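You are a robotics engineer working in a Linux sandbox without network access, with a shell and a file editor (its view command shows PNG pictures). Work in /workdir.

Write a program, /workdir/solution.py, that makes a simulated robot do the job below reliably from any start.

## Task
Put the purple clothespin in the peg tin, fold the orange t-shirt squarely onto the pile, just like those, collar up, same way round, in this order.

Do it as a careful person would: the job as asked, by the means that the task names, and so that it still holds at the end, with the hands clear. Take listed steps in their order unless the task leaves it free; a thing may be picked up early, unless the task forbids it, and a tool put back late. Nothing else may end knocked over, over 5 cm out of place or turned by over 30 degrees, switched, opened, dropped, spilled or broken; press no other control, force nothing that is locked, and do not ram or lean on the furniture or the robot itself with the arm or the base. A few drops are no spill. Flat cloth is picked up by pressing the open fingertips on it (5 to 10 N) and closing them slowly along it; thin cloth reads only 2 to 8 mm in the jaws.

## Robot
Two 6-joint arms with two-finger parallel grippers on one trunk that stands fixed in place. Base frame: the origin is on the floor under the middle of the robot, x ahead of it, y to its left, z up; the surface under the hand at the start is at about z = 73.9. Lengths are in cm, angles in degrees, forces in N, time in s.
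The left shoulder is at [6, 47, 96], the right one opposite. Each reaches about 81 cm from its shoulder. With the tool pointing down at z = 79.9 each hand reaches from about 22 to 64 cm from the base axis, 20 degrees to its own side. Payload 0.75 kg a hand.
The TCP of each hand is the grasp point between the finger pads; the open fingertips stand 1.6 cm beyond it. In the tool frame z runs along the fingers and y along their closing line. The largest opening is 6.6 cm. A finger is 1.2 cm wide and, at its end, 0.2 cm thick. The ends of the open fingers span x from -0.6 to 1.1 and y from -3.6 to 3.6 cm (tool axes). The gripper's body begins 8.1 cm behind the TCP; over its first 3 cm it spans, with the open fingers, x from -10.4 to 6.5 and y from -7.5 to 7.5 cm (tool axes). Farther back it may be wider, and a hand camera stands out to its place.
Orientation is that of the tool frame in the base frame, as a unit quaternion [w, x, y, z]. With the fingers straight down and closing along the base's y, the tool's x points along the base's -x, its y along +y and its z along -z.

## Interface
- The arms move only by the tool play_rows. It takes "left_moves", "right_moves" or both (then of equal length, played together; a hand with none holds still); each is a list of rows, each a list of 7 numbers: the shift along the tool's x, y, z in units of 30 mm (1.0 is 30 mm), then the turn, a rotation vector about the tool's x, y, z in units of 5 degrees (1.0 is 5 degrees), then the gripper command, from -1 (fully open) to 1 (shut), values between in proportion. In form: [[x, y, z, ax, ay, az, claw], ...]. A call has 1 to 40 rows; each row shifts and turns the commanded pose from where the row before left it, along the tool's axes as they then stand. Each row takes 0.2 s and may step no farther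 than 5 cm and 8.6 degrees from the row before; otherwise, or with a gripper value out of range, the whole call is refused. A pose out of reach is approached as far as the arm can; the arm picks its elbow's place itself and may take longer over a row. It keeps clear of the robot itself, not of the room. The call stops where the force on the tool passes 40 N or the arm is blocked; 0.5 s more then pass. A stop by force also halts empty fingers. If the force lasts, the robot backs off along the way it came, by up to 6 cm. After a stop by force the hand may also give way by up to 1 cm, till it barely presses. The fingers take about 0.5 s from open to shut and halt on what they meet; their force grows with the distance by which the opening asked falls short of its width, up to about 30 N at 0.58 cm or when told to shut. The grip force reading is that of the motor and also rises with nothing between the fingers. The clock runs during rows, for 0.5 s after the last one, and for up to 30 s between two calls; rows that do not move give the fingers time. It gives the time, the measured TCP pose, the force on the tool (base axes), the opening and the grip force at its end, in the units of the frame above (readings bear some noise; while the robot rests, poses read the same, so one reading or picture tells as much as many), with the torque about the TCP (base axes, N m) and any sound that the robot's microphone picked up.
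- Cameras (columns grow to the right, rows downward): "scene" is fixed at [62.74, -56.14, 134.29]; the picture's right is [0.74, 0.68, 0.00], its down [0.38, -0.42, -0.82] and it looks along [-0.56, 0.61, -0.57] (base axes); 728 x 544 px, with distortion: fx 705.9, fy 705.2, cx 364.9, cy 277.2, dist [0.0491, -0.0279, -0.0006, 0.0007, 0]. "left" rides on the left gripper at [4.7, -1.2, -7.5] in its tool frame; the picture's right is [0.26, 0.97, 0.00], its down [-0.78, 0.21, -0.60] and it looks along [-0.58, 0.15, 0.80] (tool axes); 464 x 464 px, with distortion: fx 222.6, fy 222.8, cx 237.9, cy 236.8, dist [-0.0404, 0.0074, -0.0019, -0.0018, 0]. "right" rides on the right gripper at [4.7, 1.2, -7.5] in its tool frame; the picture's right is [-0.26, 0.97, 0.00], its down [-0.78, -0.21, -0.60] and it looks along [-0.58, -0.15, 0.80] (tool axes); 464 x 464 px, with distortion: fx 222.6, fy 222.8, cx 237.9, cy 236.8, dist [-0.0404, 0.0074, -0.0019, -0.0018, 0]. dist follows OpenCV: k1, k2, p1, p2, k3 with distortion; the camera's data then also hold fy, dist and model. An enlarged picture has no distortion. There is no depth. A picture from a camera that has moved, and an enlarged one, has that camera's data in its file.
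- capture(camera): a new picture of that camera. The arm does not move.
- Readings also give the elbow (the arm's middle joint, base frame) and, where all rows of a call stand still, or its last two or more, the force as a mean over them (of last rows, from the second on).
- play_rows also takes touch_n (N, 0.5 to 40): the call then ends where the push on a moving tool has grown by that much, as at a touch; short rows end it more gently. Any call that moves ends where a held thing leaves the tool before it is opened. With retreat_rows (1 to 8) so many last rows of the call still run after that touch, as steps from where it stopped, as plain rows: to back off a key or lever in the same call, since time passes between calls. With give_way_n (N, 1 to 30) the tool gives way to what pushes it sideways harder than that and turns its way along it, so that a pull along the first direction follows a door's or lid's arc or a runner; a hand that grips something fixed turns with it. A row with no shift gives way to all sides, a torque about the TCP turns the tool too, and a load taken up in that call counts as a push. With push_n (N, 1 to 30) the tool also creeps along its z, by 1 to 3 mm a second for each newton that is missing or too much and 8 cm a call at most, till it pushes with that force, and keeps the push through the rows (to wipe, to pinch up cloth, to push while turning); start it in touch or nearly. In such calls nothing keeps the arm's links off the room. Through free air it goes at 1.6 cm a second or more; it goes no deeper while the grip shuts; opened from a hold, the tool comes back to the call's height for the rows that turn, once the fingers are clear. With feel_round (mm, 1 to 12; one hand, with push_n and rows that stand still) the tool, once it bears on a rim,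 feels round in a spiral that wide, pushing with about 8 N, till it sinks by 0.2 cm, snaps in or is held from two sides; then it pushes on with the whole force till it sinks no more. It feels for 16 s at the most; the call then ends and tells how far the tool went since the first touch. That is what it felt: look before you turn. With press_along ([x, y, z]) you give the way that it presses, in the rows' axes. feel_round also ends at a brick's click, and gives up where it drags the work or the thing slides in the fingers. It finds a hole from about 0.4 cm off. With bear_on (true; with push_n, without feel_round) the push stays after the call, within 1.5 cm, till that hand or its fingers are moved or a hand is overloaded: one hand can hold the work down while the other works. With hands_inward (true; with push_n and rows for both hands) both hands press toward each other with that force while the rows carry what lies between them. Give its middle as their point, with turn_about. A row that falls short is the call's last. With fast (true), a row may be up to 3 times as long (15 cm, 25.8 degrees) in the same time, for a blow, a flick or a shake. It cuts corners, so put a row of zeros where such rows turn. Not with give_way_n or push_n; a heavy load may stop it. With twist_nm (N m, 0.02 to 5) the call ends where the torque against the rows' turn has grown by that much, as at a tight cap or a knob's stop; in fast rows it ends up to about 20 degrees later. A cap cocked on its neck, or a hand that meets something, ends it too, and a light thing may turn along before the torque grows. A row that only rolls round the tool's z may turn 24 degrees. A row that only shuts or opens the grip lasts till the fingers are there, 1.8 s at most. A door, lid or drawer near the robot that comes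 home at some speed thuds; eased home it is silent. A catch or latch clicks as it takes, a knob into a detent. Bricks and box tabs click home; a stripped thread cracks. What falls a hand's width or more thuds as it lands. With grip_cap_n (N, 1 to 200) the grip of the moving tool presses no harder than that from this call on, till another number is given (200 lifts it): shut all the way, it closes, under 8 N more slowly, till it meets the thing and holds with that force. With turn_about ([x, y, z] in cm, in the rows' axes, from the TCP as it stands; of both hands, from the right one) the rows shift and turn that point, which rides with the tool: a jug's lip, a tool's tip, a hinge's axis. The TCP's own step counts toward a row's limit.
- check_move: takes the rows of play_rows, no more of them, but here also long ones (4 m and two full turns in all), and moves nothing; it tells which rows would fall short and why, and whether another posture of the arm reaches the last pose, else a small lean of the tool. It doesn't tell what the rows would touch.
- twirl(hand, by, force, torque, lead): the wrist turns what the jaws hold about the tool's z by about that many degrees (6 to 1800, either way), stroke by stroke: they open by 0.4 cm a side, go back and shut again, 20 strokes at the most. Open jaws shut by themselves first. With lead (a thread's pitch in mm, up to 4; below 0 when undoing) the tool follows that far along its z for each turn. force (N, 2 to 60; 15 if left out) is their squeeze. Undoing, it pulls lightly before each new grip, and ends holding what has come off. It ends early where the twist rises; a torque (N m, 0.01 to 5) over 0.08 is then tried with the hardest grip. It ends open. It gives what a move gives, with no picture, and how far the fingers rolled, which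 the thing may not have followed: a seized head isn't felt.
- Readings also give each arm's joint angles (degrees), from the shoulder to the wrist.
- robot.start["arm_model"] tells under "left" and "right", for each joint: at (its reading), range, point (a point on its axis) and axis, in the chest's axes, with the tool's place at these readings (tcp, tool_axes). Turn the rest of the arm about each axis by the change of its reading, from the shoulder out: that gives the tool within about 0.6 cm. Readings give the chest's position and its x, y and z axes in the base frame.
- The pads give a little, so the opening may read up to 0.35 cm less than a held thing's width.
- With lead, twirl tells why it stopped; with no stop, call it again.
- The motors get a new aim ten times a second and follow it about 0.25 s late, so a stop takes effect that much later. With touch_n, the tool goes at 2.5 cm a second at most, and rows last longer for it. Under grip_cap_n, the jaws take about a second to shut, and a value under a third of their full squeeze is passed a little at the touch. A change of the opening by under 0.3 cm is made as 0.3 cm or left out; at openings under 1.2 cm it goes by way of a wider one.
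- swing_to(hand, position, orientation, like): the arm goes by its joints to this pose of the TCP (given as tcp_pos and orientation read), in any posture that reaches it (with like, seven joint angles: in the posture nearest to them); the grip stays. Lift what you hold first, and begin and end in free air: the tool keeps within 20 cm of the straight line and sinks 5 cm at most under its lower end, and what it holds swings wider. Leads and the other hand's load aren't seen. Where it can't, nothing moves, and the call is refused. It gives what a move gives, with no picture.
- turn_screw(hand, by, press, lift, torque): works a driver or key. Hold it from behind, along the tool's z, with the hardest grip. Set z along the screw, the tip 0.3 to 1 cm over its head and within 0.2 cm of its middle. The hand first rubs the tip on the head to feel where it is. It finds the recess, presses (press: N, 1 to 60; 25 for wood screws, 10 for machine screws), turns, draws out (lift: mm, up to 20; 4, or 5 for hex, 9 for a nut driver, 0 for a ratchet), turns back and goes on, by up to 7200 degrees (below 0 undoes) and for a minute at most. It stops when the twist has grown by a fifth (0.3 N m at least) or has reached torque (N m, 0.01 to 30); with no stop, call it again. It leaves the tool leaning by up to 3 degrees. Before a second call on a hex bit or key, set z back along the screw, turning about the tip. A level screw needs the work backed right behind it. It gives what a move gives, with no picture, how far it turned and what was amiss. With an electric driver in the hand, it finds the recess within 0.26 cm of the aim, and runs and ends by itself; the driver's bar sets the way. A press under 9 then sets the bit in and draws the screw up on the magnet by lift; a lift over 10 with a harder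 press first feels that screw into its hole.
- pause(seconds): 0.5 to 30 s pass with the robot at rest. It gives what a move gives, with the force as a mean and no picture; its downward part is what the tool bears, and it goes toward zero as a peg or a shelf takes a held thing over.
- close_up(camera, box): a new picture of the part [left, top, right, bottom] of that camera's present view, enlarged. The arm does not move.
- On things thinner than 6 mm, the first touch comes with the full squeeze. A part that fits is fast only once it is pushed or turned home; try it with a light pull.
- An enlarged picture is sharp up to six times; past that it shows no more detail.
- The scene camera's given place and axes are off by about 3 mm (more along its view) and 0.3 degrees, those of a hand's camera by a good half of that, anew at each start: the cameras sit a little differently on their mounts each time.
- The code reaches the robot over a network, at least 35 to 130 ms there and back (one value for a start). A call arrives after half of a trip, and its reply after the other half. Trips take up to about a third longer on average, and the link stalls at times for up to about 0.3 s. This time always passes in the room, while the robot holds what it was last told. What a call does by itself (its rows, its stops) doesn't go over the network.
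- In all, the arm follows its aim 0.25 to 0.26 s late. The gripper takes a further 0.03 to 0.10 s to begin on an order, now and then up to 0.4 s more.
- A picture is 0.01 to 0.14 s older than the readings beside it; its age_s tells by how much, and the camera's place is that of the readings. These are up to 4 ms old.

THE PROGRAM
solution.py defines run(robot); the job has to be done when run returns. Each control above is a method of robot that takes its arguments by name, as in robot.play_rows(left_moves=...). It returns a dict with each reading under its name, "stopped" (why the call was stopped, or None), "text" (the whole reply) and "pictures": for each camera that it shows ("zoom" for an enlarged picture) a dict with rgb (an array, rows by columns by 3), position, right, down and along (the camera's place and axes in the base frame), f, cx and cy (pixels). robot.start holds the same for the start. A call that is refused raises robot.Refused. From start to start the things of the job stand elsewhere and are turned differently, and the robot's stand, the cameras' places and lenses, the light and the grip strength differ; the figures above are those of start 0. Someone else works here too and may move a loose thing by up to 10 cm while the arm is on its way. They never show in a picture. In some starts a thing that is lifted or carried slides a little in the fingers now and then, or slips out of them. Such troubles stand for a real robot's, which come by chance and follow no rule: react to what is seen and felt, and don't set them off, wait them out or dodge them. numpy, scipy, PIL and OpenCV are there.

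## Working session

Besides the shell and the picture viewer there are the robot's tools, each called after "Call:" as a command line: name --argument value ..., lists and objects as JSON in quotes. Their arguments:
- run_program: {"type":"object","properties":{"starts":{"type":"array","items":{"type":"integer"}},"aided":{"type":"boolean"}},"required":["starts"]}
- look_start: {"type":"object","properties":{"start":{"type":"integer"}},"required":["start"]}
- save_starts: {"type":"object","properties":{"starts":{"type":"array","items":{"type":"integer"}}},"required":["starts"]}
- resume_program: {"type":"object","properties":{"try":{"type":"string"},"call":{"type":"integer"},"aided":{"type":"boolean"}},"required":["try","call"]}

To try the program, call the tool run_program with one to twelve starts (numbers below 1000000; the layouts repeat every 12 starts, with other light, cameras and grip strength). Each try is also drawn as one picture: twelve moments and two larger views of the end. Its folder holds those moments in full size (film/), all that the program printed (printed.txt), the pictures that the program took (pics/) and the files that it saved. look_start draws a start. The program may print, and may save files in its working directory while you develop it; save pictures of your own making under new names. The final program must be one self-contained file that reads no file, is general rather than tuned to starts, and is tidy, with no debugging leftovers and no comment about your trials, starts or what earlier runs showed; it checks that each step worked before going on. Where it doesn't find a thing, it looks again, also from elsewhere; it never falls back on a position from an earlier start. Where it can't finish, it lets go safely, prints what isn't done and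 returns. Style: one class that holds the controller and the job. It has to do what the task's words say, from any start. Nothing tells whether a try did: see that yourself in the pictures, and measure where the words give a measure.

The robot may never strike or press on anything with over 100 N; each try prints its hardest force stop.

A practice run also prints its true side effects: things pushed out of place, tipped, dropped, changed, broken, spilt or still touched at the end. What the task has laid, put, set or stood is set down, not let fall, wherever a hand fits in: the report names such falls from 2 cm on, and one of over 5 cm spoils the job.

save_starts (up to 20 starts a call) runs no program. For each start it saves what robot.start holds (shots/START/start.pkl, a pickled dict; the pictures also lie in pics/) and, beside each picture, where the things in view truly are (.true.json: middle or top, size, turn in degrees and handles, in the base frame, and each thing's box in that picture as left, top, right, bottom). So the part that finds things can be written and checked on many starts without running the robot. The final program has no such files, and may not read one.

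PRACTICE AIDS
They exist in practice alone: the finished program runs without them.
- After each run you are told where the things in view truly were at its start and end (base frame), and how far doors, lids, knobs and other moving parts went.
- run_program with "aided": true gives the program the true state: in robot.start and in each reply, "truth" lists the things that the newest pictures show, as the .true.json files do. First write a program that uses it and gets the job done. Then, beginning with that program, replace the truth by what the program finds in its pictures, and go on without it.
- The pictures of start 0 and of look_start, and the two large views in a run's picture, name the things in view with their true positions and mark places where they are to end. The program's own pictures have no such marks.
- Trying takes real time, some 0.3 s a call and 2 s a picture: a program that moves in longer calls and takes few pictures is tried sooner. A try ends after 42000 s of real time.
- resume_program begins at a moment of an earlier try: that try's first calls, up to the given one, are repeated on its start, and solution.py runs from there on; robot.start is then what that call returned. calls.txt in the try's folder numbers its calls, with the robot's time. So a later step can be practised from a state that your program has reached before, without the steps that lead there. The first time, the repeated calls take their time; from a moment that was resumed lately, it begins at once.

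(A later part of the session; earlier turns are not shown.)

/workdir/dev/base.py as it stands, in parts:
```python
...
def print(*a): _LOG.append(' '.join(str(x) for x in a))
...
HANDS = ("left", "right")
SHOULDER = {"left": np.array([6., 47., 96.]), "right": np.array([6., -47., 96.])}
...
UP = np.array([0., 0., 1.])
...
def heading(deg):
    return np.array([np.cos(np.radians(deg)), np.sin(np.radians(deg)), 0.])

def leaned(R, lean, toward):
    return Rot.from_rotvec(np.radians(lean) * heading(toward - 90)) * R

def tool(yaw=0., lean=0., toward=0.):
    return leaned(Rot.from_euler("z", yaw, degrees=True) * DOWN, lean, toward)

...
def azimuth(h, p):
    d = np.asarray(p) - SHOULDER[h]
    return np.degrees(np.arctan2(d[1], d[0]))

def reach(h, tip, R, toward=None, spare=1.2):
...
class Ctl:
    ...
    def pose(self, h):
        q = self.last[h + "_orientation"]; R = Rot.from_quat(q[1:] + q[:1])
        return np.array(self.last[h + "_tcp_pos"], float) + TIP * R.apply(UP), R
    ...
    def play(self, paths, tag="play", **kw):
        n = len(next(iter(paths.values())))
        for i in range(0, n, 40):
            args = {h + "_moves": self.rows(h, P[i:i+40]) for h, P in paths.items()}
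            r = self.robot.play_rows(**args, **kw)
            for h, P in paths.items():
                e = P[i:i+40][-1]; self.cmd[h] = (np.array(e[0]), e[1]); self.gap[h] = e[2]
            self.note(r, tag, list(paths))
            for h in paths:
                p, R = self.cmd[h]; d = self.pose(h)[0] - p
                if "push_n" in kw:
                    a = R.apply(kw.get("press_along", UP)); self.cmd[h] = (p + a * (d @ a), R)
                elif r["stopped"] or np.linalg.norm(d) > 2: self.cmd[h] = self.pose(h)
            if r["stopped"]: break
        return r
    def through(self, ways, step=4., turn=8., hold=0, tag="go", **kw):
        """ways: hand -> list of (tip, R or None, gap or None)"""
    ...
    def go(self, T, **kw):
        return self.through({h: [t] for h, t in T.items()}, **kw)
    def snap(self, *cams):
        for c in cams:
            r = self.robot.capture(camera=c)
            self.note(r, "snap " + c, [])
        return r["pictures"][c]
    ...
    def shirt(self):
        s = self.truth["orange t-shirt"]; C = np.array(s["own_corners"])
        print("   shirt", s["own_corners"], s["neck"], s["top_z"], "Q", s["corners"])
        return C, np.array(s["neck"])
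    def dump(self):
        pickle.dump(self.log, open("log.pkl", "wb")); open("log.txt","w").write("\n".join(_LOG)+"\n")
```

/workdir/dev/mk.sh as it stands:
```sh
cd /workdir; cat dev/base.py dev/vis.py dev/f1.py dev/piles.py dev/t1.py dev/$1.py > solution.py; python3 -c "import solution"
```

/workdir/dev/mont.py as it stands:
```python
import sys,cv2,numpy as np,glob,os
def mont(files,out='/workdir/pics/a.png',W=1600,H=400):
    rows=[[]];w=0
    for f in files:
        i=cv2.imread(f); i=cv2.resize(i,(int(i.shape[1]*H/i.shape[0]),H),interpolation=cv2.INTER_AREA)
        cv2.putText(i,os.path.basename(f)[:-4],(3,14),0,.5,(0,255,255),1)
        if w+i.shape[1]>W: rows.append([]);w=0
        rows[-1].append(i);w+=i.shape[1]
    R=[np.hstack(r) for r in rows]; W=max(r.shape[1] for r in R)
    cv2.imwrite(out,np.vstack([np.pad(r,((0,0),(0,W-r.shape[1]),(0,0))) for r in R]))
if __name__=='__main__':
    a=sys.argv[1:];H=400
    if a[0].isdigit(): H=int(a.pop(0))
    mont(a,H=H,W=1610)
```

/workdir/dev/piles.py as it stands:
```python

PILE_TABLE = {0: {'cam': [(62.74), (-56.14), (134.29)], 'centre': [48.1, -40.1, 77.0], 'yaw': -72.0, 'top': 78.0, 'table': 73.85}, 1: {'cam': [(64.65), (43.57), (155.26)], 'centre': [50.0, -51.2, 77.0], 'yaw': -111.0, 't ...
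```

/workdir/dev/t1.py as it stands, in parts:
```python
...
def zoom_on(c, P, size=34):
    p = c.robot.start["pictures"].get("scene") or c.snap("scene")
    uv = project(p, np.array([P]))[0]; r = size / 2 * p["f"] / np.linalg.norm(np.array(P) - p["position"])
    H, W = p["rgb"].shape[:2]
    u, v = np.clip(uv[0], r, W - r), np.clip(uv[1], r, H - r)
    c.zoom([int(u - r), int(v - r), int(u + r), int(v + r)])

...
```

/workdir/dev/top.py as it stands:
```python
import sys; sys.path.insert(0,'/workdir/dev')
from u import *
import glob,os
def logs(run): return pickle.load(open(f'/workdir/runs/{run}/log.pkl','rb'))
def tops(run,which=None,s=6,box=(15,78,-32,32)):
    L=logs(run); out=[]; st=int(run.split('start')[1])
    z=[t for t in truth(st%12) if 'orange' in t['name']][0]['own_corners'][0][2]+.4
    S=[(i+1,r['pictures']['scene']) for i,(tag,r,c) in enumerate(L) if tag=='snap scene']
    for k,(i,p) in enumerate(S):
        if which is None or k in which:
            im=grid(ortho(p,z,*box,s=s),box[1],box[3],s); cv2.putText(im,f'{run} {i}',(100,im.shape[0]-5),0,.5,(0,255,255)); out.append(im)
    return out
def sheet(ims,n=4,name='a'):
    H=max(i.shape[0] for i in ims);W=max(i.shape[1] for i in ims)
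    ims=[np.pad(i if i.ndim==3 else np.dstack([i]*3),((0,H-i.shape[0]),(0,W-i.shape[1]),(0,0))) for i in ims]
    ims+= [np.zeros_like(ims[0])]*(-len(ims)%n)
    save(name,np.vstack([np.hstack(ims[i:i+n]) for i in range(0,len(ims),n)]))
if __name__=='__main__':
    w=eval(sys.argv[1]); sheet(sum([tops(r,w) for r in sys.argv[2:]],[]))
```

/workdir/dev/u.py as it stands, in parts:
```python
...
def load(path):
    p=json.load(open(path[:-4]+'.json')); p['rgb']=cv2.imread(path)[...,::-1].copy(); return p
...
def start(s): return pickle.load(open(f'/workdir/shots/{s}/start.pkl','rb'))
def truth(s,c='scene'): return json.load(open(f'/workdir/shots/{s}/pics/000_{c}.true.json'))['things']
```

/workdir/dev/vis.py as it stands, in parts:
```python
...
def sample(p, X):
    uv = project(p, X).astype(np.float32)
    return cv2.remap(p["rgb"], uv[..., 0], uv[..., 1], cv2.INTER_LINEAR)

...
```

View /workdir/pics/a.png

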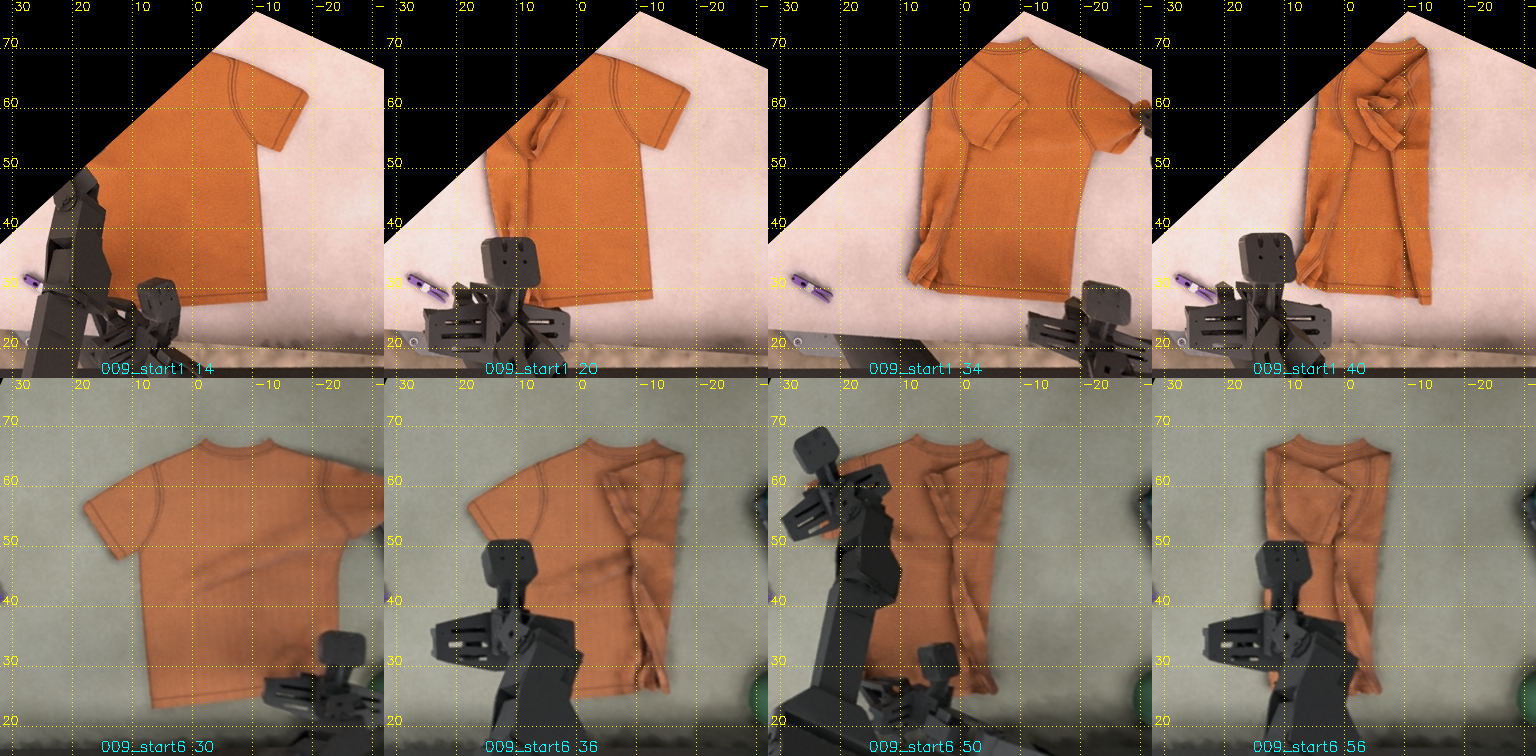

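View /workdir/pics/b.png

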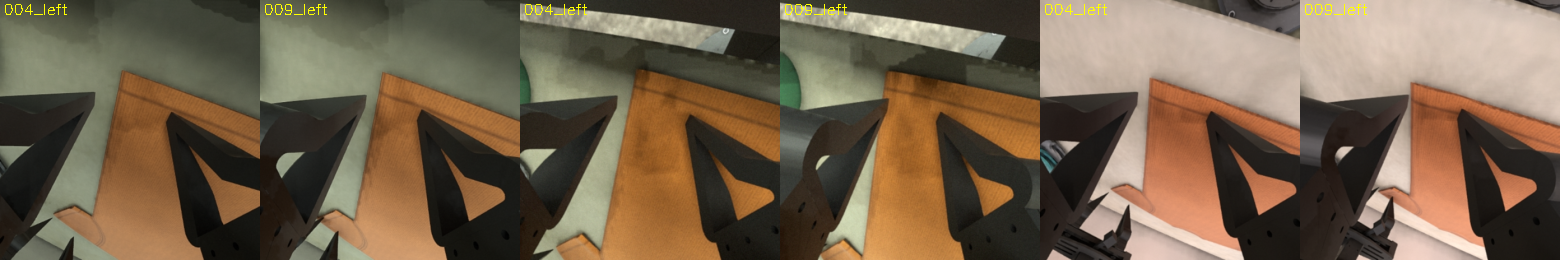

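```bash
cd /workdir && for s in 6 10; do sed -n '/^2 /,/^2[5-9] /p' runs/009_start$s/log.txt | grep -vE "^    r|snap" | sed 's/w=[0-9]*//' | paste -sd' ' | sed -E 's/ ([0-9]+ [a-z]+ t=)/\n\1/g' | cut -c1-170; done; python3 dev/mont.py 260 $(for s in 6 10; do ls runs/009_start$s/pics/*_left.png | sed -n 3,8p; done)
```

```text
2 hover t=4.0       l p=[ 25.97 -12.59  74.57] d=[ 0.55  0.43 -0.14] dr=[ 0.8 -0.4 -0.2] lean=15 F=[-1.2, 4.4, 1.8] gap=5.8 g=0.1 edge right None margin 6.925177544869172
5 go t=5.7       l p=[ 26.12 -13.47  73.86] d=[1.07 0.18 0.31] dr=[-0.  -0.7  0.2] lean=16 F=[-1.4, 6.8, 4.6] gap=4.2 g=0.0
6 press t=7.5       l p=[ 26.13 -13.63  73.87] d=[1.08 0.01 0.32] dr=[-0.1 -0.8  0.2] lean=16 F=[-1.0, 4.4, 5.7] gap=4.2 g=0.0
9 close t=15.1       l p=[ 26.13 -14.11  73.16] d=[ 1.07 -0.56 -0.73] dr=[-0.5 -0.7  0.5] lean=16 F=[-0.4, 2.5, 7.2] gap=0.0 g=26.0
10 lift t=16.4       l p=[ 26.05 -13.92  73.82] d=[-0.1   0.05 -1.32] dr=[ 0.9 -0.  -0.1] lean=15 F=[-1.0, 4.3, 0.3] gap=0.0 g=26.2 RES [('right', 0.4, 5.8), ('left', 0.0
13 hover t=18.1       l p=[ 25.75 -12.49  74.28] d=[ 0.37 -0.12 -0.42] dr=[ 0.4 -0.4 -0.1] lean=16 F=[-1.9, 4.0, 4.5] gap=5.8 g=0.1 edge left 0.19999999999998525 margin 1
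15 go t=19.6       l p=[ 26.03 -13.22  73.91] d=[ 0.9  -0.4   0.36] dr=[-0.7 -0.9 -0. ] lean=17 F=[-0.7, 4.2, 6.6] gap=4.2 g=0.0
16 press t=21.5       l p=[ 26.03 -13.22  73.91] d=[ 0.9  -0.4   0.36] dr=[-0.7 -0.9 -0. ] lean=17 F=[-0.3, 2.0, 7.6] gap=4.2 g=0.0
18 close t=23.9       l p=[ 26.03 -13.19  73.16] d=[ 0.89 -0.44 -0.64] dr=[-0.4 -0.6  0.2] lean=16 F=[-2.2, 5.6, 6.5] gap=0.0 g=24.2
19 lift t=25.2       l p=[ 26.24 -13.04  74.1 ] d=[ 0.19  0.01 -1.05] dr=[ 0.6 -0.2 -0. ] lean=15 F=[-2.1, 3.8, -0.1] gap=0.0 g=24.3 RES [('left', 0.0, 24.3)]
21 hover t=26.6       l p=[ 25.89 -11.79  74.09] d=[ 0.54  0.08 -0.62] dr=[ 0.8 -0.5  0. ] lean=15 F=[-0.7, 4.7, 2.5] gap=5.82 g=0.0 edge left 2.0499999999999785 margin 1
23 go t=28.1       l p=[ 26.56 -14.5   73.84] d=[ 1.46 -0.22  0.29] dr=[-0.6 -0.8  0.4] lean=17 F=[-2.2, 6.5, 8.3] gap=4.22 g=0.0
24 press t=30.0       l p=[ 26.55 -14.5   73.84] d=[ 1.45 -0.22  0.29] dr=[-0.6 -0.8  0.4] lean=17 F=[-0.2, 5.0, 7.5] gap=4.22 g=0.2
2 hover t=4.8       l p=[ 28.31 -13.96  75.29] d=[-0.05  0.11  0.23] dr=[ 0.6  0.1 -0.1] lean=20 F=[-0.6, 4.0, 1.1] gap=5.79 g=0.8 edge right 1.4999999999999807 margin 5.
5 go t=6.3       l p=[ 29.17 -16.14  75.03] d=[ 0.57 -0.37  1.09] dr=[-0.6 -0.4  0.1] lean=21 F=[-0.8, 1.7, 6.5] gap=4.2 g=0.1
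6 press t=8.0       l p=[ 29.17 -16.13  75.02] d=[ 0.58 -0.36  1.08] dr=[-0.6 -0.5  0.2] lean=21 F=[-2.0, 6.1, 7.7] gap=4.2 g=0.0
9 close t=12.9       l p=[ 29.17 -16.45  74.63] d=[ 0.7  -0.94 -0.06] dr=[-1.2 -0.4  0.1] lean=22 F=[1.2, -1.3, 6.0] gap=1.39 g=0.0
10 lift t=13.9       l p=[ 29.13 -16.18  74.44] d=[ 0.04  0.11 -2.16] dr=[ 0.  -0.4  0.1] lean=21 F=[0.1, -0.8, 1.8] gap=0.0 g=26.1 RES [('right', 0.4, 4.0), ('left', 0.0
13 hover t=15.3       l p=[ 28.2  -14.35  75.3 ] d=[-0.17  0.27  0.24] dr=[-0.1 -0.1 -0.3] lean=21 F=[-2.5, 4.7, 4.1] gap=5.83 g=0.1 edge left -0.300000000000013 margin 0
15 go t=16.2       l p=[ 28.42 -15.2   75.08] d=[-0.23 -0.34  1.15] dr=[-1.4 -0.2 -0.3] lean=22 F=[-2.8, 6.1, 9.7] gap=4.22 g=0.0
16 press t=18.0       l p=[ 28.43 -15.23  75.07] d=[-0.22 -0.37  1.14] dr=[-1.4 -0.2 -0.3] lean=22 F=[0.2, -1.9, 9.5] gap=4.22 g=0.0
18 close t=20.4       l p=[ 28.45 -15.1   74.42] d=[-0.05 -0.55 -0.44] dr=[-0.8 -0.1 -0.3] lean=21 F=[-1.6, 6.9, 5.0] gap=0.0 g=25.9
19 lift t=21.6       l p=[ 28.35 -14.6   74.41] d=[-0.03  0.34 -1.97] dr=[ 0.7  0.3 -0.2] lean=20 F=[1.0, -2.2, 0.1] gap=0.0 g=25.8 RES [('left', 0.0, 25.8)]
21 hover t=22.8       l p=[ 27.96 -13.56  76.21] d=[-0.4   0.06  1.15] dr=[-0.3  0.2  0.1] lean=21 F=[-0.5, 4.5, 0.8] gap=5.78 g=0.1 edge left 1.8499999999999794 margin 1
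23 go t=24.1       l p=[ 28.88 -15.97  75.28] d=[ 0.08 -0.09  1.34] dr=[-0.5 -0.1  0.5] lean=21 F=[-2.7, 6.9, 2.0] gap=4.16 g=0.0
24 press t=25.9       l p=[ 29.14 -16.61  75.21] d=[ 0.34 -0.73  1.28] dr=[-1.2 -0.3  0.4] lean=22 F=[-2.1, 6.3, 5.6] gap=4.16 g=0.0
```

View /workdir/pics/a.png

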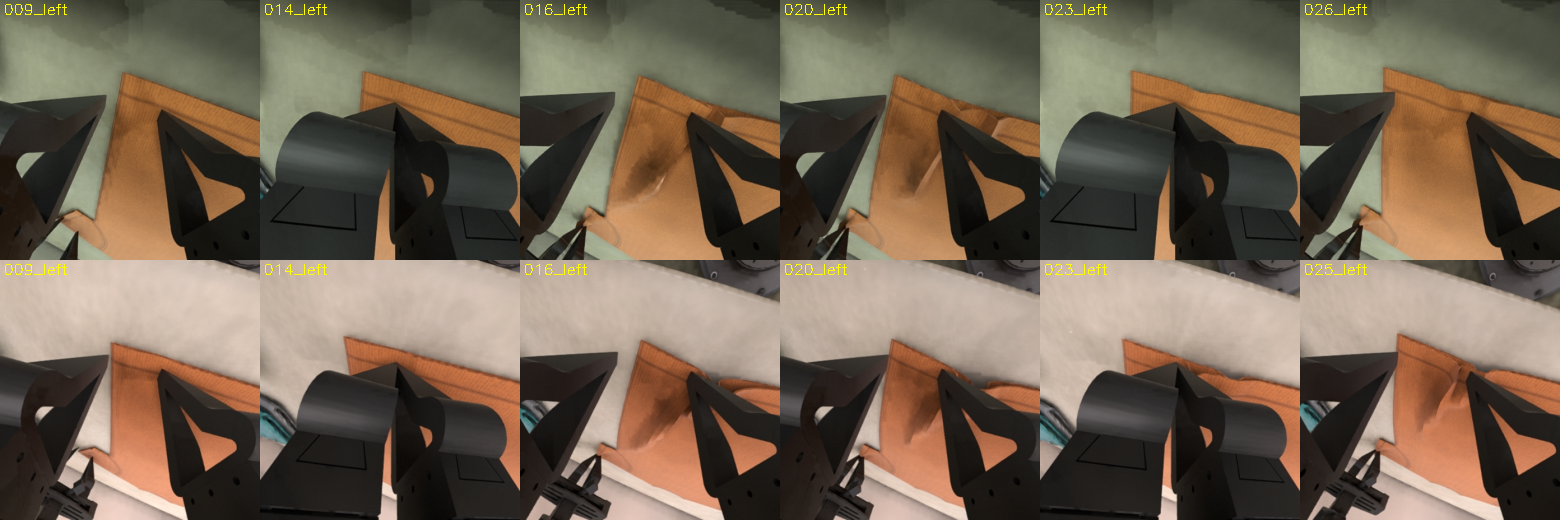

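```bash
cd /workdir && python3 dev/top.py "[0,2,3,5]" 009_start7 009_start10; python3 - <<'E'
import sys; sys.path.insert(0,'/workdir/dev')
from u import *
for s in range(12):
    t=[t for t in truth(s) if 'orange' in t['name']][0]; C=np.array(t['own_corners']); o=(C[0]+C[1])/2; d=np.array(t['neck'])-o
    print(s,o.round(1),round(np.degrees(np.arctan2(d[1],d[0]))))
E
```

```text
0 [21.3  2.1 74. ] 5
1 [23.6 -9.3 74. ] -4
2 [24.2 -8.5 75.2] -5
3 [25.   6.9 74.6] 3
4 [21.3 -5.  74.3] 2
5 [26.6  6.1 74.1] 6
6 [22.7  1.7 73.5] 3
7 [19.9  0.7 73.2] -1
8 [27.3  8.8 73.8] 6
9 [20.  -6.  74.2] 5
10 [26.8  0.7 74. ] 0
11 [ 27.4 -10.8  74.2] -3
```

View /workdir/pics/a.png

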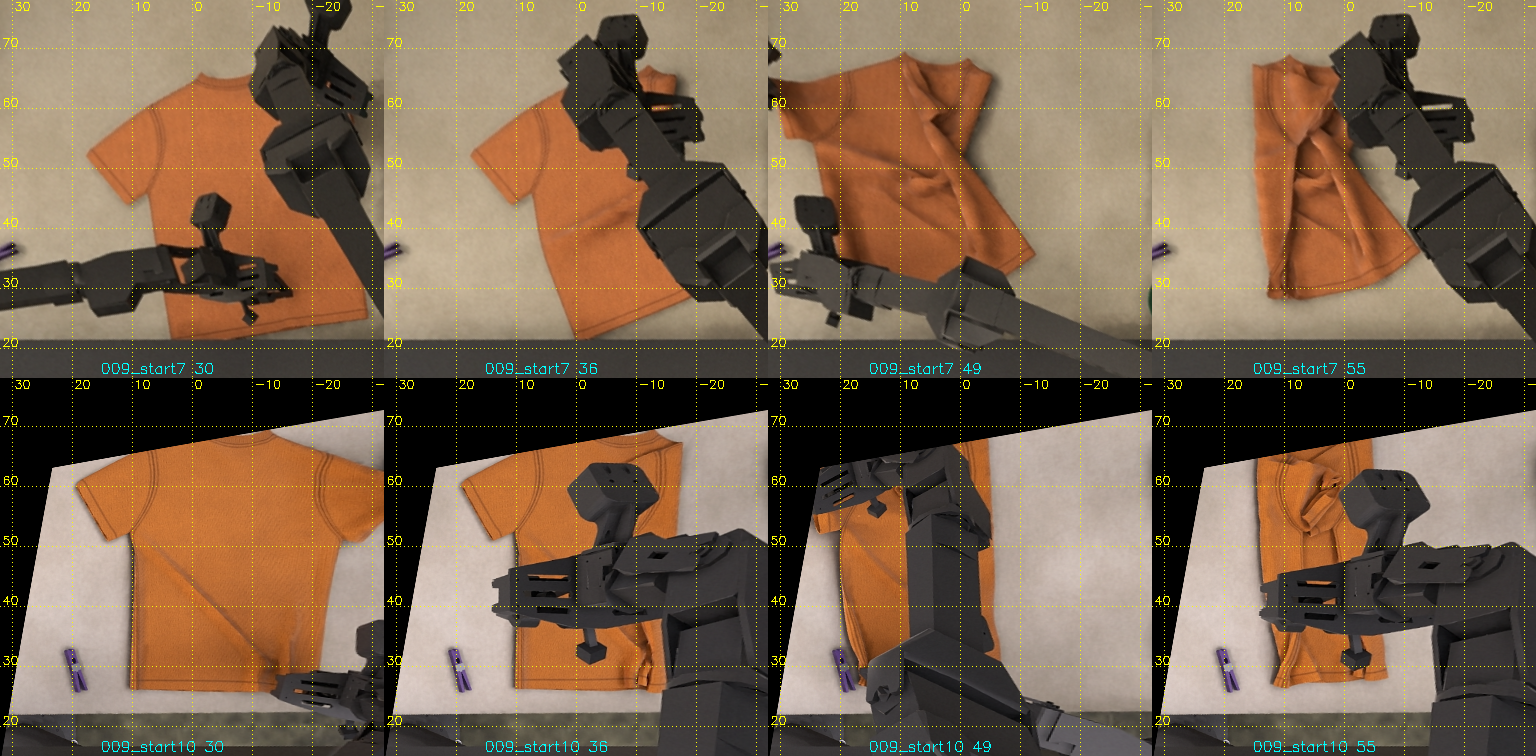

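```bash
cd /workdir && cat > dev/f2.py <<'E'

SIDE = {"left": 1, "right": -1}
HALF_OUTLINE = [(0, 16.65), (26.5, 16.65), (24.9, 20.3), (34.4, 25.5), (40.8, 14), (43.8, 6.6), (45, 5.3), (43.5, 0)]
OUTLINE = np.array(HALF_OUTLINE + [(u, -v) for u, v in HALF_OUTLINE[-2::-1]])
def strip(w):
    H = [(0, w), (42.6, w), (43.8, 6.6), (45, 5.3), (43.5, 0)]
    return np.array(H + [(u, -v) for u, v in H[-2::-1]])
def frame(o, yaw):
    return lambda u, v, w=0.: np.asarray(o, float) + u * heading(yaw) + v * heading(yaw + 90) + w * UP
def ang(d): return np.degrees(np.arctan2(d[1], d[0]))
FLAT = np.array([1., 1., 0.])
DBG = []

def redness(im):
    im = np.log(im.astype(np.float32) + 6)
    return im[..., 0] - .7 * im[..., 1] - .3 * im[..., 2]

def locate(p, poly, at, window=3.2, search=3.5, res=.1):
    n = int((window + search) / res); k = int(window / res)
    a, b = np.meshgrid(*[np.arange(-n, n + 1) * res] * 2, indexing="ij")
    im = sample(p, at + np.dstack([a, b, 0 * a]))
    f = cv2.GaussianBlur(redness(im), (0, 0), 1); v = im.max(-1)
    lit = v > .5 * np.percentile(v, 90)
    lo, hi = np.percentile(f[lit], [8, 92])
    cloth = (f > lo + max(.17, .45 * (hi - lo))) & (v > 45)
    label = np.where(cloth, 1, np.where(cv2.erode((lit | cloth).astype(np.uint8), np.ones((5, 5))), -1, 0)).astype(np.float32)
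    disc = np.hypot(a, b)[n - k:n + k + 1, n - k:n + k + 1] <= window
    best = (-9e9,)
    for turn in (0, -5, 5, -10, 10):
        P = Rot.from_euler("z", turn, degrees=True).apply(poly - at)[:, 1::-1] / res + k
        T = cv2.fillPoly(np.zeros(disc.shape, np.uint8), [np.round(P * 16).astype(np.int32)], 1, shift=4)
        T = ((T * 2. - 1) * disc).astype(np.float32)
        seen = cv2.matchTemplate(abs(label), abs(T), cv2.TM_CCORR)
        S = (cv2.matchTemplate(label, T, cv2.TM_CCORR) - .85 * seen) / disc.sum()
        S -= .003 * (a * a + b * b)[k:-k, k:-k] + .001 * abs(turn)
        i, j = np.unravel_index(S.argmax(), S.shape)
        if S[i, j] > best[0]: best = (S[i, j], np.array([i - n + k, j - n + k, 0]) * res, turn, P + [j, i])
    d = im.copy(); cv2.polylines(d, [np.round(best[3]).astype(np.int32)], True, (0, 255, 255)); cv2.circle(d, (n, n), 2, (0, 0, 255)); DBG.append(d[::-1, ::-1])
    print("   locate", round(float(best[0]), 3), best[1].round(1), best[2])
    return best[1]

def settle(c, T, tol=.35, tries=2):
    for _ in range(tries):
        E = {h: T[h] - c.pose(h)[0] for h in T}
        E = {h: e for h, e in E.items() if np.linalg.norm(e) > tol}
        if not E: break
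        c.go({h: (c.cmd[h][0] + .9 * e, reach(h, c.cmd[h][0] + .9 * e, c.cmd[h][1], spare=.3)) for h, e in E.items()}, tag="settle", step=1.5)

def along(c, hands):
    return [float(x) for x in np.mean([c.cmd[h][1].inv().apply(-UP) for h in hands], 0)]

def press(c, hands, push):
    for k in range(4):
        c.play({h: [(*c.cmd[h], c.gap[h])] * (6 if k == 0 else 3) for h in hands}, "press", push_n=push, press_along=along(c, hands))
        if all(c.last[h + "_force"][2] > push * .65 for h in hands): break

def grip_pose(h, p, yaw, out, lean=0., tilt=6.):
    """fingers closing across yaw, leaning only about their closing line"""
    way = yaw if np.cos(np.radians(azimuth(h, p) - yaw)) > 0 else yaw + 180
    R = leaned(leaned(tool(yaw), lean, yaw), tilt, out + 180)
    if np.cos(np.radians(azimuth(h, p) - way)) > .55: return reach(h, p, R, toward=way, spare=.8)
    return reach(h, p, R, spare=.6)

def take(c, G, poly, gap=3.2, outside=.7, push=6):
    """G: hand -> (landmark, edge point, outward heading, R); gives each hand's offset"""
    off = {h: np.zeros(3) for h in G}; todo = list(G)
    def tip(h, w):
        _, E, out, R = G[h]; n = heading(out); y = R.apply([0, 1, 0]); y = y * np.sign(y @ n)
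        return E + off[h] + n * outside - y * gap / 2 + UP * w
    def way(h, w, g): return tip(h, w), reach(h, tip(h, w), G[h][3], spare=.3), g
    for attempt in range(3):
        c.through({h: [way(h, 6, 6.), way(h, 2.5, 6.)] for h in todo}, hold=1, tag="hover")
        for h in todo: off[h] += locate(c.snap(h), poly + off[h], G[h][0] + off[h])
        bad = todo
        for k in range(3):
            c.go({h: way(h, 1.3, gap) for h in bad}); settle(c, {h: tip(h, 1.3) for h in bad})
            press(c, bad, push); miss = {}
            for h in bad:
                off[h][2] += c.pose(h)[0][2] - tip(h, 0)[2]
                off[h] += locate(c.snap(h), poly + off[h], G[h][0] + off[h], search=1.5)
                e = c.pose(h)[0] - tip(h, 0); miss[h] = np.round([e @ heading(G[h][2]), e @ heading(G[h][2] + 90)], 2)
            print("MISS", miss, {h: off[h].round(1) for h in bad})
            bad = [h for h in bad if abs(miss[h][0]) > .5 or abs(miss[h][1]) > .8]
            if not bad: break
        c.play({h: [(*c.cmd[h], g) for g in list(np.arange(gap - .65, 1.2, -.65)) + [0, 0]] for h in todo}, "close", push_n=push, press_along=along(c, todo))
        T = {h: c.pose(h)[0] + UP * 1.2 for h in todo}
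        c.go({h: (T[h] + UP * 1.2,) for h in todo}, step=1, tag="lift")
        c.snap(*todo)
        print("RES", [(h, c.last[h + "_finger_gap"], c.last[h + "_grasp_force"]) for h in todo])
        todo = [h for h in todo if c.last[h + "_finger_gap"] < .08]
        if not todo: break
    return off

def park(c):
    c.through({h: [(c.cmd[h][0] + UP * 7, reach(h, c.cmd[h][0] + UP * 7, c.cmd[h][1], spare=.3)), ([36, 28 * s, 94], tool())] for h, s in SIDE.items()}, step=4.5, tag="park")
    c.snap("scene"); return c.shirt()

def slide(c, h, p, d):
    R = reach(h, max((p, p + d), key=lambda q: np.linalg.norm(q - SHOULDER[h])), tool(), spare=2)
    c.through({h: [(p + UP * 6, R, 1.5), (p + UP * 1.5,)]}, tag="hover"); press(c, [h], 3)
    d = d * (1 + .8 / np.linalg.norm(d))
    c.go({h: (c.cmd[h][0] * UP + c.pose(h)[0] * FLAT + d,)}, step=1., tag="slide", push_n=3, press_along=along(c, [h]))
    return park(c)

def release(c, D, gap=1.3):
    def at(h, d):
        p = c.cmd[h][0] + d
        return p, reach(h, p, c.cmd[h][1], spare=.3)
    c.through({h: [(None, None, gap)] * 2 + [at(h, d), at(h, d * 1.15 + UP * 4)] for h, d in D.items()}, step=1.3, tag="release")

def side(c, s, o, yaw, o2, yaw2, half=9.5):
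    A, B = ("left", "right") if s > 0 else ("right", "left")
    F, G = frame(o, yaw), frame(o2, yaw2)
    back = lambda p: -np.clip((26.5 - p[0]) * 5, 0, 30)
    pa, pb = F(34.0, 25.3 * s), F(1.6, 16.65 * s)
    off = take(c, {A: (F(34.4, 25.5 * s), pa, yaw + 90 * s, grip_pose(A, pa, yaw, yaw + 90 * s, 15)),
                   B: (F(0, 16.65 * s), pb, yaw + 90 * s, grip_pose(B, F(1.6, 15.7 * s), yaw, yaw + 90 * s, back(pb)))}, np.array([F(*q) for q in OUTLINE]))
    pts = {A: (34., 23.5), B: (1.6, 14.9)}
    def at(Fr, y, h, a, k=1.):
        u, v = pts[h]; L = v - half - .3
        p = Fr(u, s * (v - L + L * np.cos(np.radians(a))), k * L * np.sin(np.radians(a)) + 1. + .4 * (h == A)) + off[h]
        return p, reach(h, p, leaned(tool(y), 15 if h == A else back(p), y))
    c.through({h: [at(frame(np.array(o) * (1 - t) + np.array(o2) * t, yaw + (yaw2 - yaw) * t), yaw + (yaw2 - yaw) * t, h, 30) for t in np.linspace(0, 1, 6)] for h in pts}, step=2.5, tag="drag")
    settle(c, {h: at(G, yaw2, h, 30)[0] for h in pts}, tries=1)
    c.snap("scene"); c.shirt()
    c.through({h: [at(G, yaw2, h, a, .8) for a in range(60, 181, 15)] for h in pts}, step=2.5, tag="fold", hold=1)
    settle(c, {h: at(G, yaw2, h, 180)[0] for h in pts})
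    c.snap(A, B)
    release(c, {h: -s * 3.2 * heading(yaw2 + 90) for h in pts})
    return park(c)

def half(c, o, yaw):
    F = frame(o, yaw); W = 9.5; z = o[2]
    off = take(c, {h: (F(42.6, s * W), F(42.6, s * W), yaw + 55 * s, grip_pose(h, F(42, s * (W - .8)), yaw - 35 * s, yaw + 55 * s)) for h, s in SIDE.items()}, np.array([F(*q) for q in strip(W)]), gap=3.6)
    def at(h, u, w, t):
        s = SIDE[h]; p = F(u, s * (W - 1.5), w) + off[h]
        y = yaw + s * 35 * (2 * t - 1)
        return p, reach(h, p, leaned(tool(y), 25, yaw - s * (35 + 65 * t)), spare=.8)
    c.through({h: [at(h, *q) for q in [(41.5, 5, 0), (40, 12, 0), (35, 17, .1), (28, 19, .3)]] for h in HANDS}, step=2.5, tag="up")
    c.snap("scene"); c.shirt()
    c.through({h: [at(h, *q) for q in [(20, 15, .7), (13, 7.5, 1)]] for h in HANDS}, step=2.5, tag="over")
    c.snap("scene"); C, N = c.shirt()
    u0 = (C[:2].mean(0) - o) @ heading(yaw); print("hem moved", u0)
    poly = np.array([F(u + u0, v) for u, v in strip(W)])
    fix = {h: locate(c.snap(h), poly + off[h], F(u0, s * W) + off[h]) for h, s in SIDE.items()}
    lat = np.mean([f @ heading(yaw + 90) for f in fix.values()])
    for h in HANDS: off[h] += (fix[h] @ heading(yaw)) * heading(yaw) + lat * heading(yaw + 90)
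    c.through({h: [at(h, u0 + 4, 5, 1), at(h, u0 + 2.5, 2, 1)] for h in HANDS}, step=2, tag="lay")
    settle(c, {h: at(h, u0 + 2.5, 2, 1)[0] for h in HANDS})
    c.snap(*HANDS)
    release(c, {h: 3. * heading(yaw + 125 * s) for h, s in SIDE.items()}, 1.6)
    return park(c)

def pose_of(c, z, s=0):
    C, N = c.shirt()
    if s == 0: o = (C[0] + C[1]) / 2; yaw = ang(N - o)
    elif s == 2:
        Q = np.array(c.truth["orange t-shirt"]["corners"]); o = Q[np.argsort(Q[:, 0])][:2].mean(0); yaw = ang(N - o); o = N - 43.5 * heading(yaw)
    else:
        K = C[0] if s > 0 else C[1]
        yaw = ang(N - K) - s * ang([43.5, 16.65]); o = K + s * 16.65 * heading(yaw + 90)
    o[2] = z; print("POSE", o.round(1), round(yaw, 1))
    return o, yaw

def folds(c):
    p = c.robot.start["pictures"]["scene"]
    C, N = c.shirt(); z = C[0, 2] - .15
    o, yaw = pose_of(c, z)
    c.go({"left": ([40, 22, 92], tool()), "right": ([40, -22, 92], tool())})
    s = 1 if o[1] < -3 else -1
    d = np.array([np.clip(o[0], 24, 26), -s * max(9, -s * o[1]), z]) - o
    if np.linalg.norm(d) > 1.5:
        slide(c, "left" if s < 0 else "right", frame(o, yaw)(23.3, 0) + 13 * d / np.linalg.norm(d), d)
        o, yaw = pose_of(c, z)
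    side(c, s, o, yaw, [25, 8.5 * s, z], 0)
    o, yaw = pose_of(c, z, s)
    side(c, -s, o, yaw, [24.5, -7 * s, z], 0)
    o, yaw = pose_of(c, z, 2); zoom_on(c, frame(o, yaw)(22, 0), 50)
    d = np.array([21.5, 0, z]) - o
    slide(c, "left" if o[1] > 0 else "right", frame(o, yaw)(22.5, 0), d)
    o, yaw = pose_of(c, z, 2)
    half(c, o, yaw); zoom_on(c, frame(o, yaw)(16, 0), 34)
E
cat > dev/x4.py <<'E'

def run(robot):
    c = Ctl(robot)
    try: folds(c)
    finally: c.dump(); pickle.dump(DBG, open("dbg.pkl", "wb"))
E
sed -i 's/dev\/f1.py/dev\/f2.py/' dev/mk.sh; sed -i 's/elif r\["stopped"\] or np.linalg.norm(d) > 2: self.cmd\[h\] = self.pose(h)/elif r["stopped"] or "commanded pose is now" in r["text"]: self.cmd[h] = self.pose(h)/' dev/base.py; sh dev/mk.sh x4; python3 - <<'E'
import pickle,glob,re,collections
S=collections.Counter()
for f in glob.glob('/workdir/runs/*/log.pkl'):
    for tag,r,c in pickle.load(open(f,'rb')):
        if 'left_tcp_pos' not in r: continue
        for l in r['text'].split('\n'):
            if not re.match(r'(left_|right_|chest|time_s|(left|right) joints allow)',l): S[re.sub(r'[-\d.]+','#',l)[:330]]+=1
for k,v in S.most_common(): print(v,k)
E
```

```text
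26 stops so far: #
21 stops so far: #, the hardest at # N
9 left hand out of reach, approached as far as the arm can: row # (row #: joint # at its end (# is at the shoulder); short by # cm and # degrees)
3 left hand out of reach, approached as far as the arm can: row # (row #: the arm would meet the other arm; short by # cm and # degrees)
3 right hand out of reach, approached as far as the arm can: row # (row #: the arm would meet the other arm; short by # cm and # degrees)
3 right hand out of reach, approached as far as the arm can: row # (row #: joint # at its end (# is at the shoulder); short by # cm and # degrees)
2 stopped in row # (left hand): the arm was blocked (arm near the other arm); the commanded pose is now the measured one
2 right hand out of reach, approached as far as the arm can: row # (row #: the arm is stretched; short by # cm and # degrees)
1 stopped in row # (right hand): the held thing left the tool; the commanded pose is now the measured one
1 stopped in row # (left hand): the force on the tool changed by as much as was asked; the commanded pose now lies on the row's line, as far along as the tool got
1 stopped in row # (right hand): the force on the tool passed its limit at # N (the readings are from after the stop); the commanded pose is now the measured one
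```

```bash
cd /workdir && sed -i 's/elif r\["stopped"\] or "commanded pose is now" in r\["text"\]:/elif r["stopped"] or h + " hand out of reach" in r["text"] and np.linalg.norm(d) > 2:/' dev/base.py; sh dev/mk.sh x4; cat > dev/fake.py <<'E'
import sys,pickle,numpy as np
sys.path.insert(0,'/workdir'); sys.path.insert(0,'/workdir/dev')
from u import start,truth
from scipy.spatial.transform import Rotation as Rot
class Fake:
    class Refused(Exception): pass
    def __init__(s,n):
        s.start=start(n); s.start['truth']=truth(n); s.r={k:v for k,v in s.start.items() if k!='pictures'}; s.r['stopped']=None; s.r['text']=''
    def play_rows(s,**k):
        s.r=dict(s.r)
        for h in('left','right'):
            if h+'_moves' in k:
                q=s.r[h+'_orientation'];R=Rot.from_quat(q[1:]+q[:1]);p=np.array(s.r[h+'_tcp_pos'])
                assert len(k[h+'_moves'])<=40
                for w in k[h+'_moves']:
                    w=np.array(w); assert np.linalg.norm(w[:3])*3<=5 and np.linalg.norm(w[3:6])*5<=8.6,w
                    p=p+R.apply(w[:3]*3);R=R*Rot.from_rotvec(np.radians(w[3:6]*5))
                q=list(R.as_quat());s.r[h+'_orientation']=q[3:]+q[:3];s.r[h+'_tcp_pos']=list(p);s.r[h+'_finger_gap']=max(.3,3.3*(1-w[6]));s.r[h+'_force']=[0,0,k.get('push_n',0)]
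        return s.r
    def pause(s,**k): return s.r
    def capture(s,camera): return dict(text='',pictures={camera:s.start['pictures'][camera]})
    def close_up(s,camera,box): return dict(text='',pictures={'zoom':s.start['pictures'][camera]})
if __name__=='__main__':
    import os; os.chdir('/tmp'); import solution
    for n in sys.argv[1:]: solution.run(Fake(int(n)))
E
python3 dev/fake.py 7; grep -c . /tmp/log.txt; grep '!!' /tmp/log.txt | head
```

```text
86Traceback (most recent call last):
  File "/workdir/dev/fake.py", line 25, in <module>
    for n in sys.argv[1:]: solution.run(Fake(int(n)))
                           ~~~~~~~~~~~~^^^^^^^^^^^^^^
  File "/workdir/solution.py", line 414, in run
    try: folds(c)
         ~~~~~^^^
  File "/workdir/solution.py", line 339, in folds
    side(c, -s, o, yaw, [24.5, -7 * s, z], 0)
    ~~~~^^^^^^^^^^^^^^^^^^^^^^^^^^^^^^^^^^^^^
  File "/workdir/solution.py", line 278, in side
    off = take(c, {A: (F(34.4, 25.5 * s), pa, yaw + 90 * s, grip_pose(A, pa, yaw, yaw + 90 * s, 15)),
                   B: (F(0, 16.65 * s), pb, yaw + 90 * s, grip_pose(B, F(1.6, 15.7 * s), yaw, yaw + 90 * s, back(pb)))}, np.array([F(*q) for q in OUTLINE]))
  File "/workdir/solution.py", line 235, in take
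    for h in todo: off[h] += locate(c.snap(h), poly + off[h], G[h][0] + off[h])
                             ~~~~~~^^^^^^^^^^^^^^^^^^^^^^^^^^^^^^^^^^^^^^^^^^^^
  File "/workdir/solution.py", line 186, in locate
    lo, hi = np.percentile(f[lit], [8, 92])
             ~~~~~~~~~~~~~^^^^^^^^^^^^^^^^^
    return _quantile_unchecked(
        a, q, axis, out, overwrite_input, method, keepdims, weights)
    return _ureduce(a,
                    func=_quantile_ureduce_func,
    ...<5 lines>...
                    overwrite_input=overwrite_input,
                    method=method)
    r = func(a, **kwargs)
    result = _quantile(arr,
                       quantiles=q,
    ...<2 lines>...
                       out=out,
                       weights=wgt)
    slices_having_nans = np.isnan(arr[-1, ...])
                                  ~~~^^^^^^^^^
IndexError: index -1 is out of bounds for axis 0 with size 0
```

```bash
cd /workdir && sed -i 's/lit = v > .5 \* np/lit = v >= .5 * np/' dev/f2.py; sh dev/mk.sh x4; python3 dev/fake.py 7 2>&1 | tail -3; grep -c . /tmp/log.txt
```

```text
225
```

Call:
run_program --starts '[1,2,6,7,11]' --aided true

```text
start 1: the program ran to its end; ended at 178 s after 143 calls; force stops 0; side effects: none; picture: runs/013_start1/film.png
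truly, at the start (base frame, cm): purple clothespin middle [29.1, 24.8, 74.3], turned 60.0 degrees; peg tin top [26.7, -49.7, 74.3], turned -179.0 degrees; orange t-shirt middle [46.8, -11.0, 74.1], its own corners (two of the hem, then the upper outer ends) [[22.4, -25.9, 74.0], [24.9, 7.3, 74.1], [60.1, 13.3, 74.1], [56.4, -37.1, 74.1]], the middle of its top edge [67.0, -12.5, 74.0], 100% lying open; folded child t-shirt middle [50.0, -51.2, 77.0], turned -111.0 degrees; folded child t-shirt middle [49.9, -50.8, 74.8], turned -113.0 degrees; peg tin middle [26.7, -49.7, 75.9], turned -89.0 degrees; clothespin jaw middle [29.9, 24.5, 74.3], turned to -0.0 degrees (shut 0.0, open 14.0)
truly, at the end (base frame, cm): purple clothespin middle [29.1, 24.8, 74.3], turned 60.0 degrees; peg tin top [26.7, -49.7, 74.3], turned -179.0 degrees; orange t-shirt middle [39.4, -0.3, 75.5], its own corners (two of the hem, then the upper outer ends) [[27.5, -10.2, 75.3], [24.1, 0.0, 76.2], [42.9, -0.8, 78.3], [38.2, 2.7, 74.6]], the middle of its top edge [37.6, 7.5, 76.9], 33% lying open; clothespin jaw middle [29.9, 24.5, 74.3], turned to -0.0 degrees (shut 0.0, open 14.0); peg tin middle [26.7, -49.7, 75.9], turned -89.0 degrees; folded child t-shirt middle [50.0, -51.2, 77.0], turned -111.0 degrees; folded child t-shirt middle [49.9, -50.8, 74.8], turned -113.0 degrees
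truly, parts that move: clothespin jaw turns from 0 (shut) to 14 (open) degrees: -0 at the start, -0 to -0 on the way, -0 at the end

start 2: the program ran to its end; ended at 129 s after 108 calls; force stops 0; side effects: none; picture: runs/013_start2/film.png
truly, at the start (base frame, cm): purple clothespin middle [38.0, 25.7, 75.4], turned -161.0 degrees; peg tin top [33.8, -42.2, 75.4], turned 170.0 degrees; orange t-shirt middle [47.2, -10.3, 75.2], its own corners (two of the hem, then the upper outer ends) [[22.8, -25.1, 75.1], [25.5, 8.1, 75.2], [60.6, 13.9, 75.3], [56.6, -36.4, 75.3]], the middle of its top edge [67.4, -12.0, 75.1], 100% lying open; peg tin middle [33.8, -42.2, 77.0], turned -100.0 degrees; clothespin jaw middle [37.7, 26.4, 75.4], turned to -0.0 degrees (shut 0.0, open 14.0); folded child t-shirt middle [55.9, -51.4, 78.1], turned -122.0 degrees; folded child t-shirt middle [55.8, -50.5, 76.0], turned -125.0 degrees
truly, at the end (base frame, cm): purple clothespin middle [38.0, 25.7, 75.4], turned -161.0 degrees; peg tin top [33.8, -42.2, 75.4], turned 170.0 degrees; orange t-shirt middle [32.6, -1.3, 76.5], its own corners (two of the hem, then the upper outer ends) [[23.3, -5.9, 76.6], [22.8, 2.9, 77.6], [29.1, -4.4, 75.5], [36.7, -2.6, 75.5]], the middle of its top edge [28.9, -2.4, 77.7], 26% lying open; clothespin jaw middle [37.7, 26.4, 75.4], turned to -0.0 degrees (shut 0.0, open 14.0); peg tin middle [33.8, -42.2, 77.0], turned -100.0 degrees; folded child t-shirt middle [55.9, -51.4, 78.1], turned -122.0 degrees; folded child t-shirt middle [55.8, -50.5, 76.0], turned -125.0 degrees
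truly, parts that move: clothespin jaw turns from 0 (shut) to 14 (open) degrees: -0 at the start, -0 to -0 on the way, -0 at the end

start 6: the program ran to its end; ended at 182 s after 140 calls; force stops 0; side effects: none; picture: runs/013_start6/film.png
truly, at the start (base frame, cm): purple clothespin middle [44.2, 34.0, 73.8], turned -143.0 degrees; peg tin top [24.6, -33.2, 73.7], turned 168.0 degrees; orange t-shirt middle [45.9, 3.0, 73.5], its own corners (two of the hem, then the upper outer ends) [[23.6, -14.9, 73.5], [21.8, 18.4, 73.5], [56.0, 28.8, 73.6], [58.7, -21.6, 73.6]], the middle of its top edge [66.1, 4.1, 73.4], 100% lying open; clothespin jaw middle [43.6, 34.6, 73.8], turned to -0.0 degrees (shut 0.0, open 14.0); peg tin middle [24.6, -33.2, 75.3], turned -102.0 degrees; folded child t-shirt middle [53.0, -40.2, 76.4], turned -66.0 degrees; folded child t-shirt middle [52.7, -40.0, 74.3], turned -68.0 degrees
truly, at the end (base frame, cm): purple clothespin middle [44.2, 34.0, 73.8], turned -143.0 degrees; peg tin top [24.6, -33.2, 73.7], turned 168.0 degrees; orange t-shirt middle [33.6, 0.7, 74.6], its own corners (two of the hem, then the upper outer ends) [[25.9, 0.6, 74.8], [25.9, 7.3, 74.5], [27.2, -2.1, 74.7], [30.4, 2.9, 74.2]], the middle of its top edge [32.3, 0.7, 75.3], 26% lying open; clothespin jaw middle [43.6, 34.6, 73.8], turned to -0.0 degrees (shut 0.0, open 14.0); peg tin middle [24.6, -33.2, 75.3], turned -102.0 degrees; folded child t-shirt middle [53.0, -40.2, 76.4], turned -66.0 degrees; folded child t-shirt middle [52.7, -40.0, 74.3], turned -68.0 degrees
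truly, parts that move: clothespin jaw turns from 0 (shut) to 14 (open) degrees: -0 at the start, -0 to -0 on the way, -0 at the end

start 7: the program ran to its end; ended at 182 s after 159 calls; force stops 0; side effects: none; picture: runs/013_start7/film.png
truly, at the start (base frame, cm): purple clothespin middle [34.4, 32.3, 73.5], turned 114.0 degrees; peg tin top [26.0, -37.4, 73.5], turned 167.0 degrees; orange t-shirt middle [43.0, 0.4, 73.3], its own corners (two of the hem, then the upper outer ends) [[19.7, -16.0, 73.2], [20.1, 17.3, 73.3], [54.8, 25.5, 73.3], [54.2, -25.0, 73.3]], the middle of its top edge [63.3, 0.2, 73.2], 100% lying open; peg tin middle [26.0, -37.4, 75.1], turned -103.0 degrees; folded child t-shirt middle [48.7, -42.5, 76.2], turned -93.0 degrees; folded child t-shirt middle [48.5, -42.4, 74.0], turned -95.0 degrees; clothespin jaw middle [35.1, 32.8, 73.5], turned to -0.0 degrees (shut 0.0, open 14.0)
truly, at the end (base frame, cm): purple clothespin middle [34.4, 32.3, 73.5], turned 114.0 degrees; peg tin top [26.0, -37.4, 73.5], turned 167.0 degrees; orange t-shirt middle [31.4, -1.7, 74.1], its own corners (two of the hem, then the upper outer ends) [[22.6, -7.8, 73.9], [27.0, 1.3, 73.8], [32.0, 14.7, 73.2], [26.5, 0.7, 74.1]], the middle of its top edge [30.2, -1.6, 74.9], 37% lying open; clothespin jaw middle [35.1, 32.8, 73.5], turned to -0.0 degrees (shut 0.0, open 14.0); peg tin middle [26.0, -37.4, 75.1], turned -103.0 degrees; folded child t-shirt middle [48.7, -42.5, 76.2], turned -93.0 degrees; folded child t-shirt middle [48.5, -42.4, 74.0], turned -95.0 degrees; mending carton middle [63.0, 56.7, 79.0], turned -95.0 degrees
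truly, parts that move: clothespin jaw turns from 0 (shut) to 14 (open) degrees: -0 at the start, -0 to -0 on the way, -0 at the end

start 11: the program ran to its end; ended at 155 s after 137 calls; force stops 0; side effects: none; picture: runs/013_start11/film.png
truly, at the start (base frame, cm): purple clothespin middle [52.8, 24.0, 74.5], turned 88.0 degrees; peg tin top [33.3, -41.8, 74.4], turned 179.0 degrees; orange t-shirt middle [50.6, -12.0, 74.2], its own corners (two of the hem, then the upper outer ends) [[26.6, -27.5, 74.2], [28.3, 5.8, 74.2], [63.4, 12.6, 74.3], [60.7, -37.8, 74.3]], the middle of its top edge [70.8, -13.1, 74.2], 100% lying open; peg tin middle [33.3, -41.8, 76.0], turned -91.0 degrees; folded child t-shirt middle [54.3, -55.1, 77.1], turned -87.0 degrees; folded child t-shirt middle [54.3, -54.3, 75.0], turned -90.0 degrees; clothespin jaw middle [53.6, 24.1, 74.5], turned to -0.0 degrees (shut 0.0, open 14.0)
truly, at the end (base frame, cm): purple clothespin middle [52.8, 24.0, 74.5], turned 88.0 degrees; peg tin top [33.3, -41.8, 74.4], turned 179.0 degrees; orange t-shirt middle [34.0, -2.6, 75.3], its own corners (two of the hem, then the upper outer ends) [[23.9, -7.2, 74.7], [24.4, 0.6, 75.5], [30.4, -4.8, 75.3], [32.1, -4.2, 74.4]], the middle of its top edge [32.8, -1.5, 76.9], 28% lying open; peg tin middle [33.3, -41.8, 76.0], turned -91.0 degrees; clothespin jaw middle [53.6, 24.1, 74.5], turned to -0.0 degrees (shut 0.0, open 14.0); folded child t-shirt middle [54.3, -55.1, 77.1], turned -87.0 degrees; folded child t-shirt middle [54.3, -54.3, 75.0], turned -90.0 degrees; mending carton middle [74.6, 44.4, 80.0], turned -100.0 degrees
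truly, parts that move: clothespin jaw turns from 0 (shut) to 14 (open) degrees: -0 at the start, -0 to -0 on the way, -0 at the end
```

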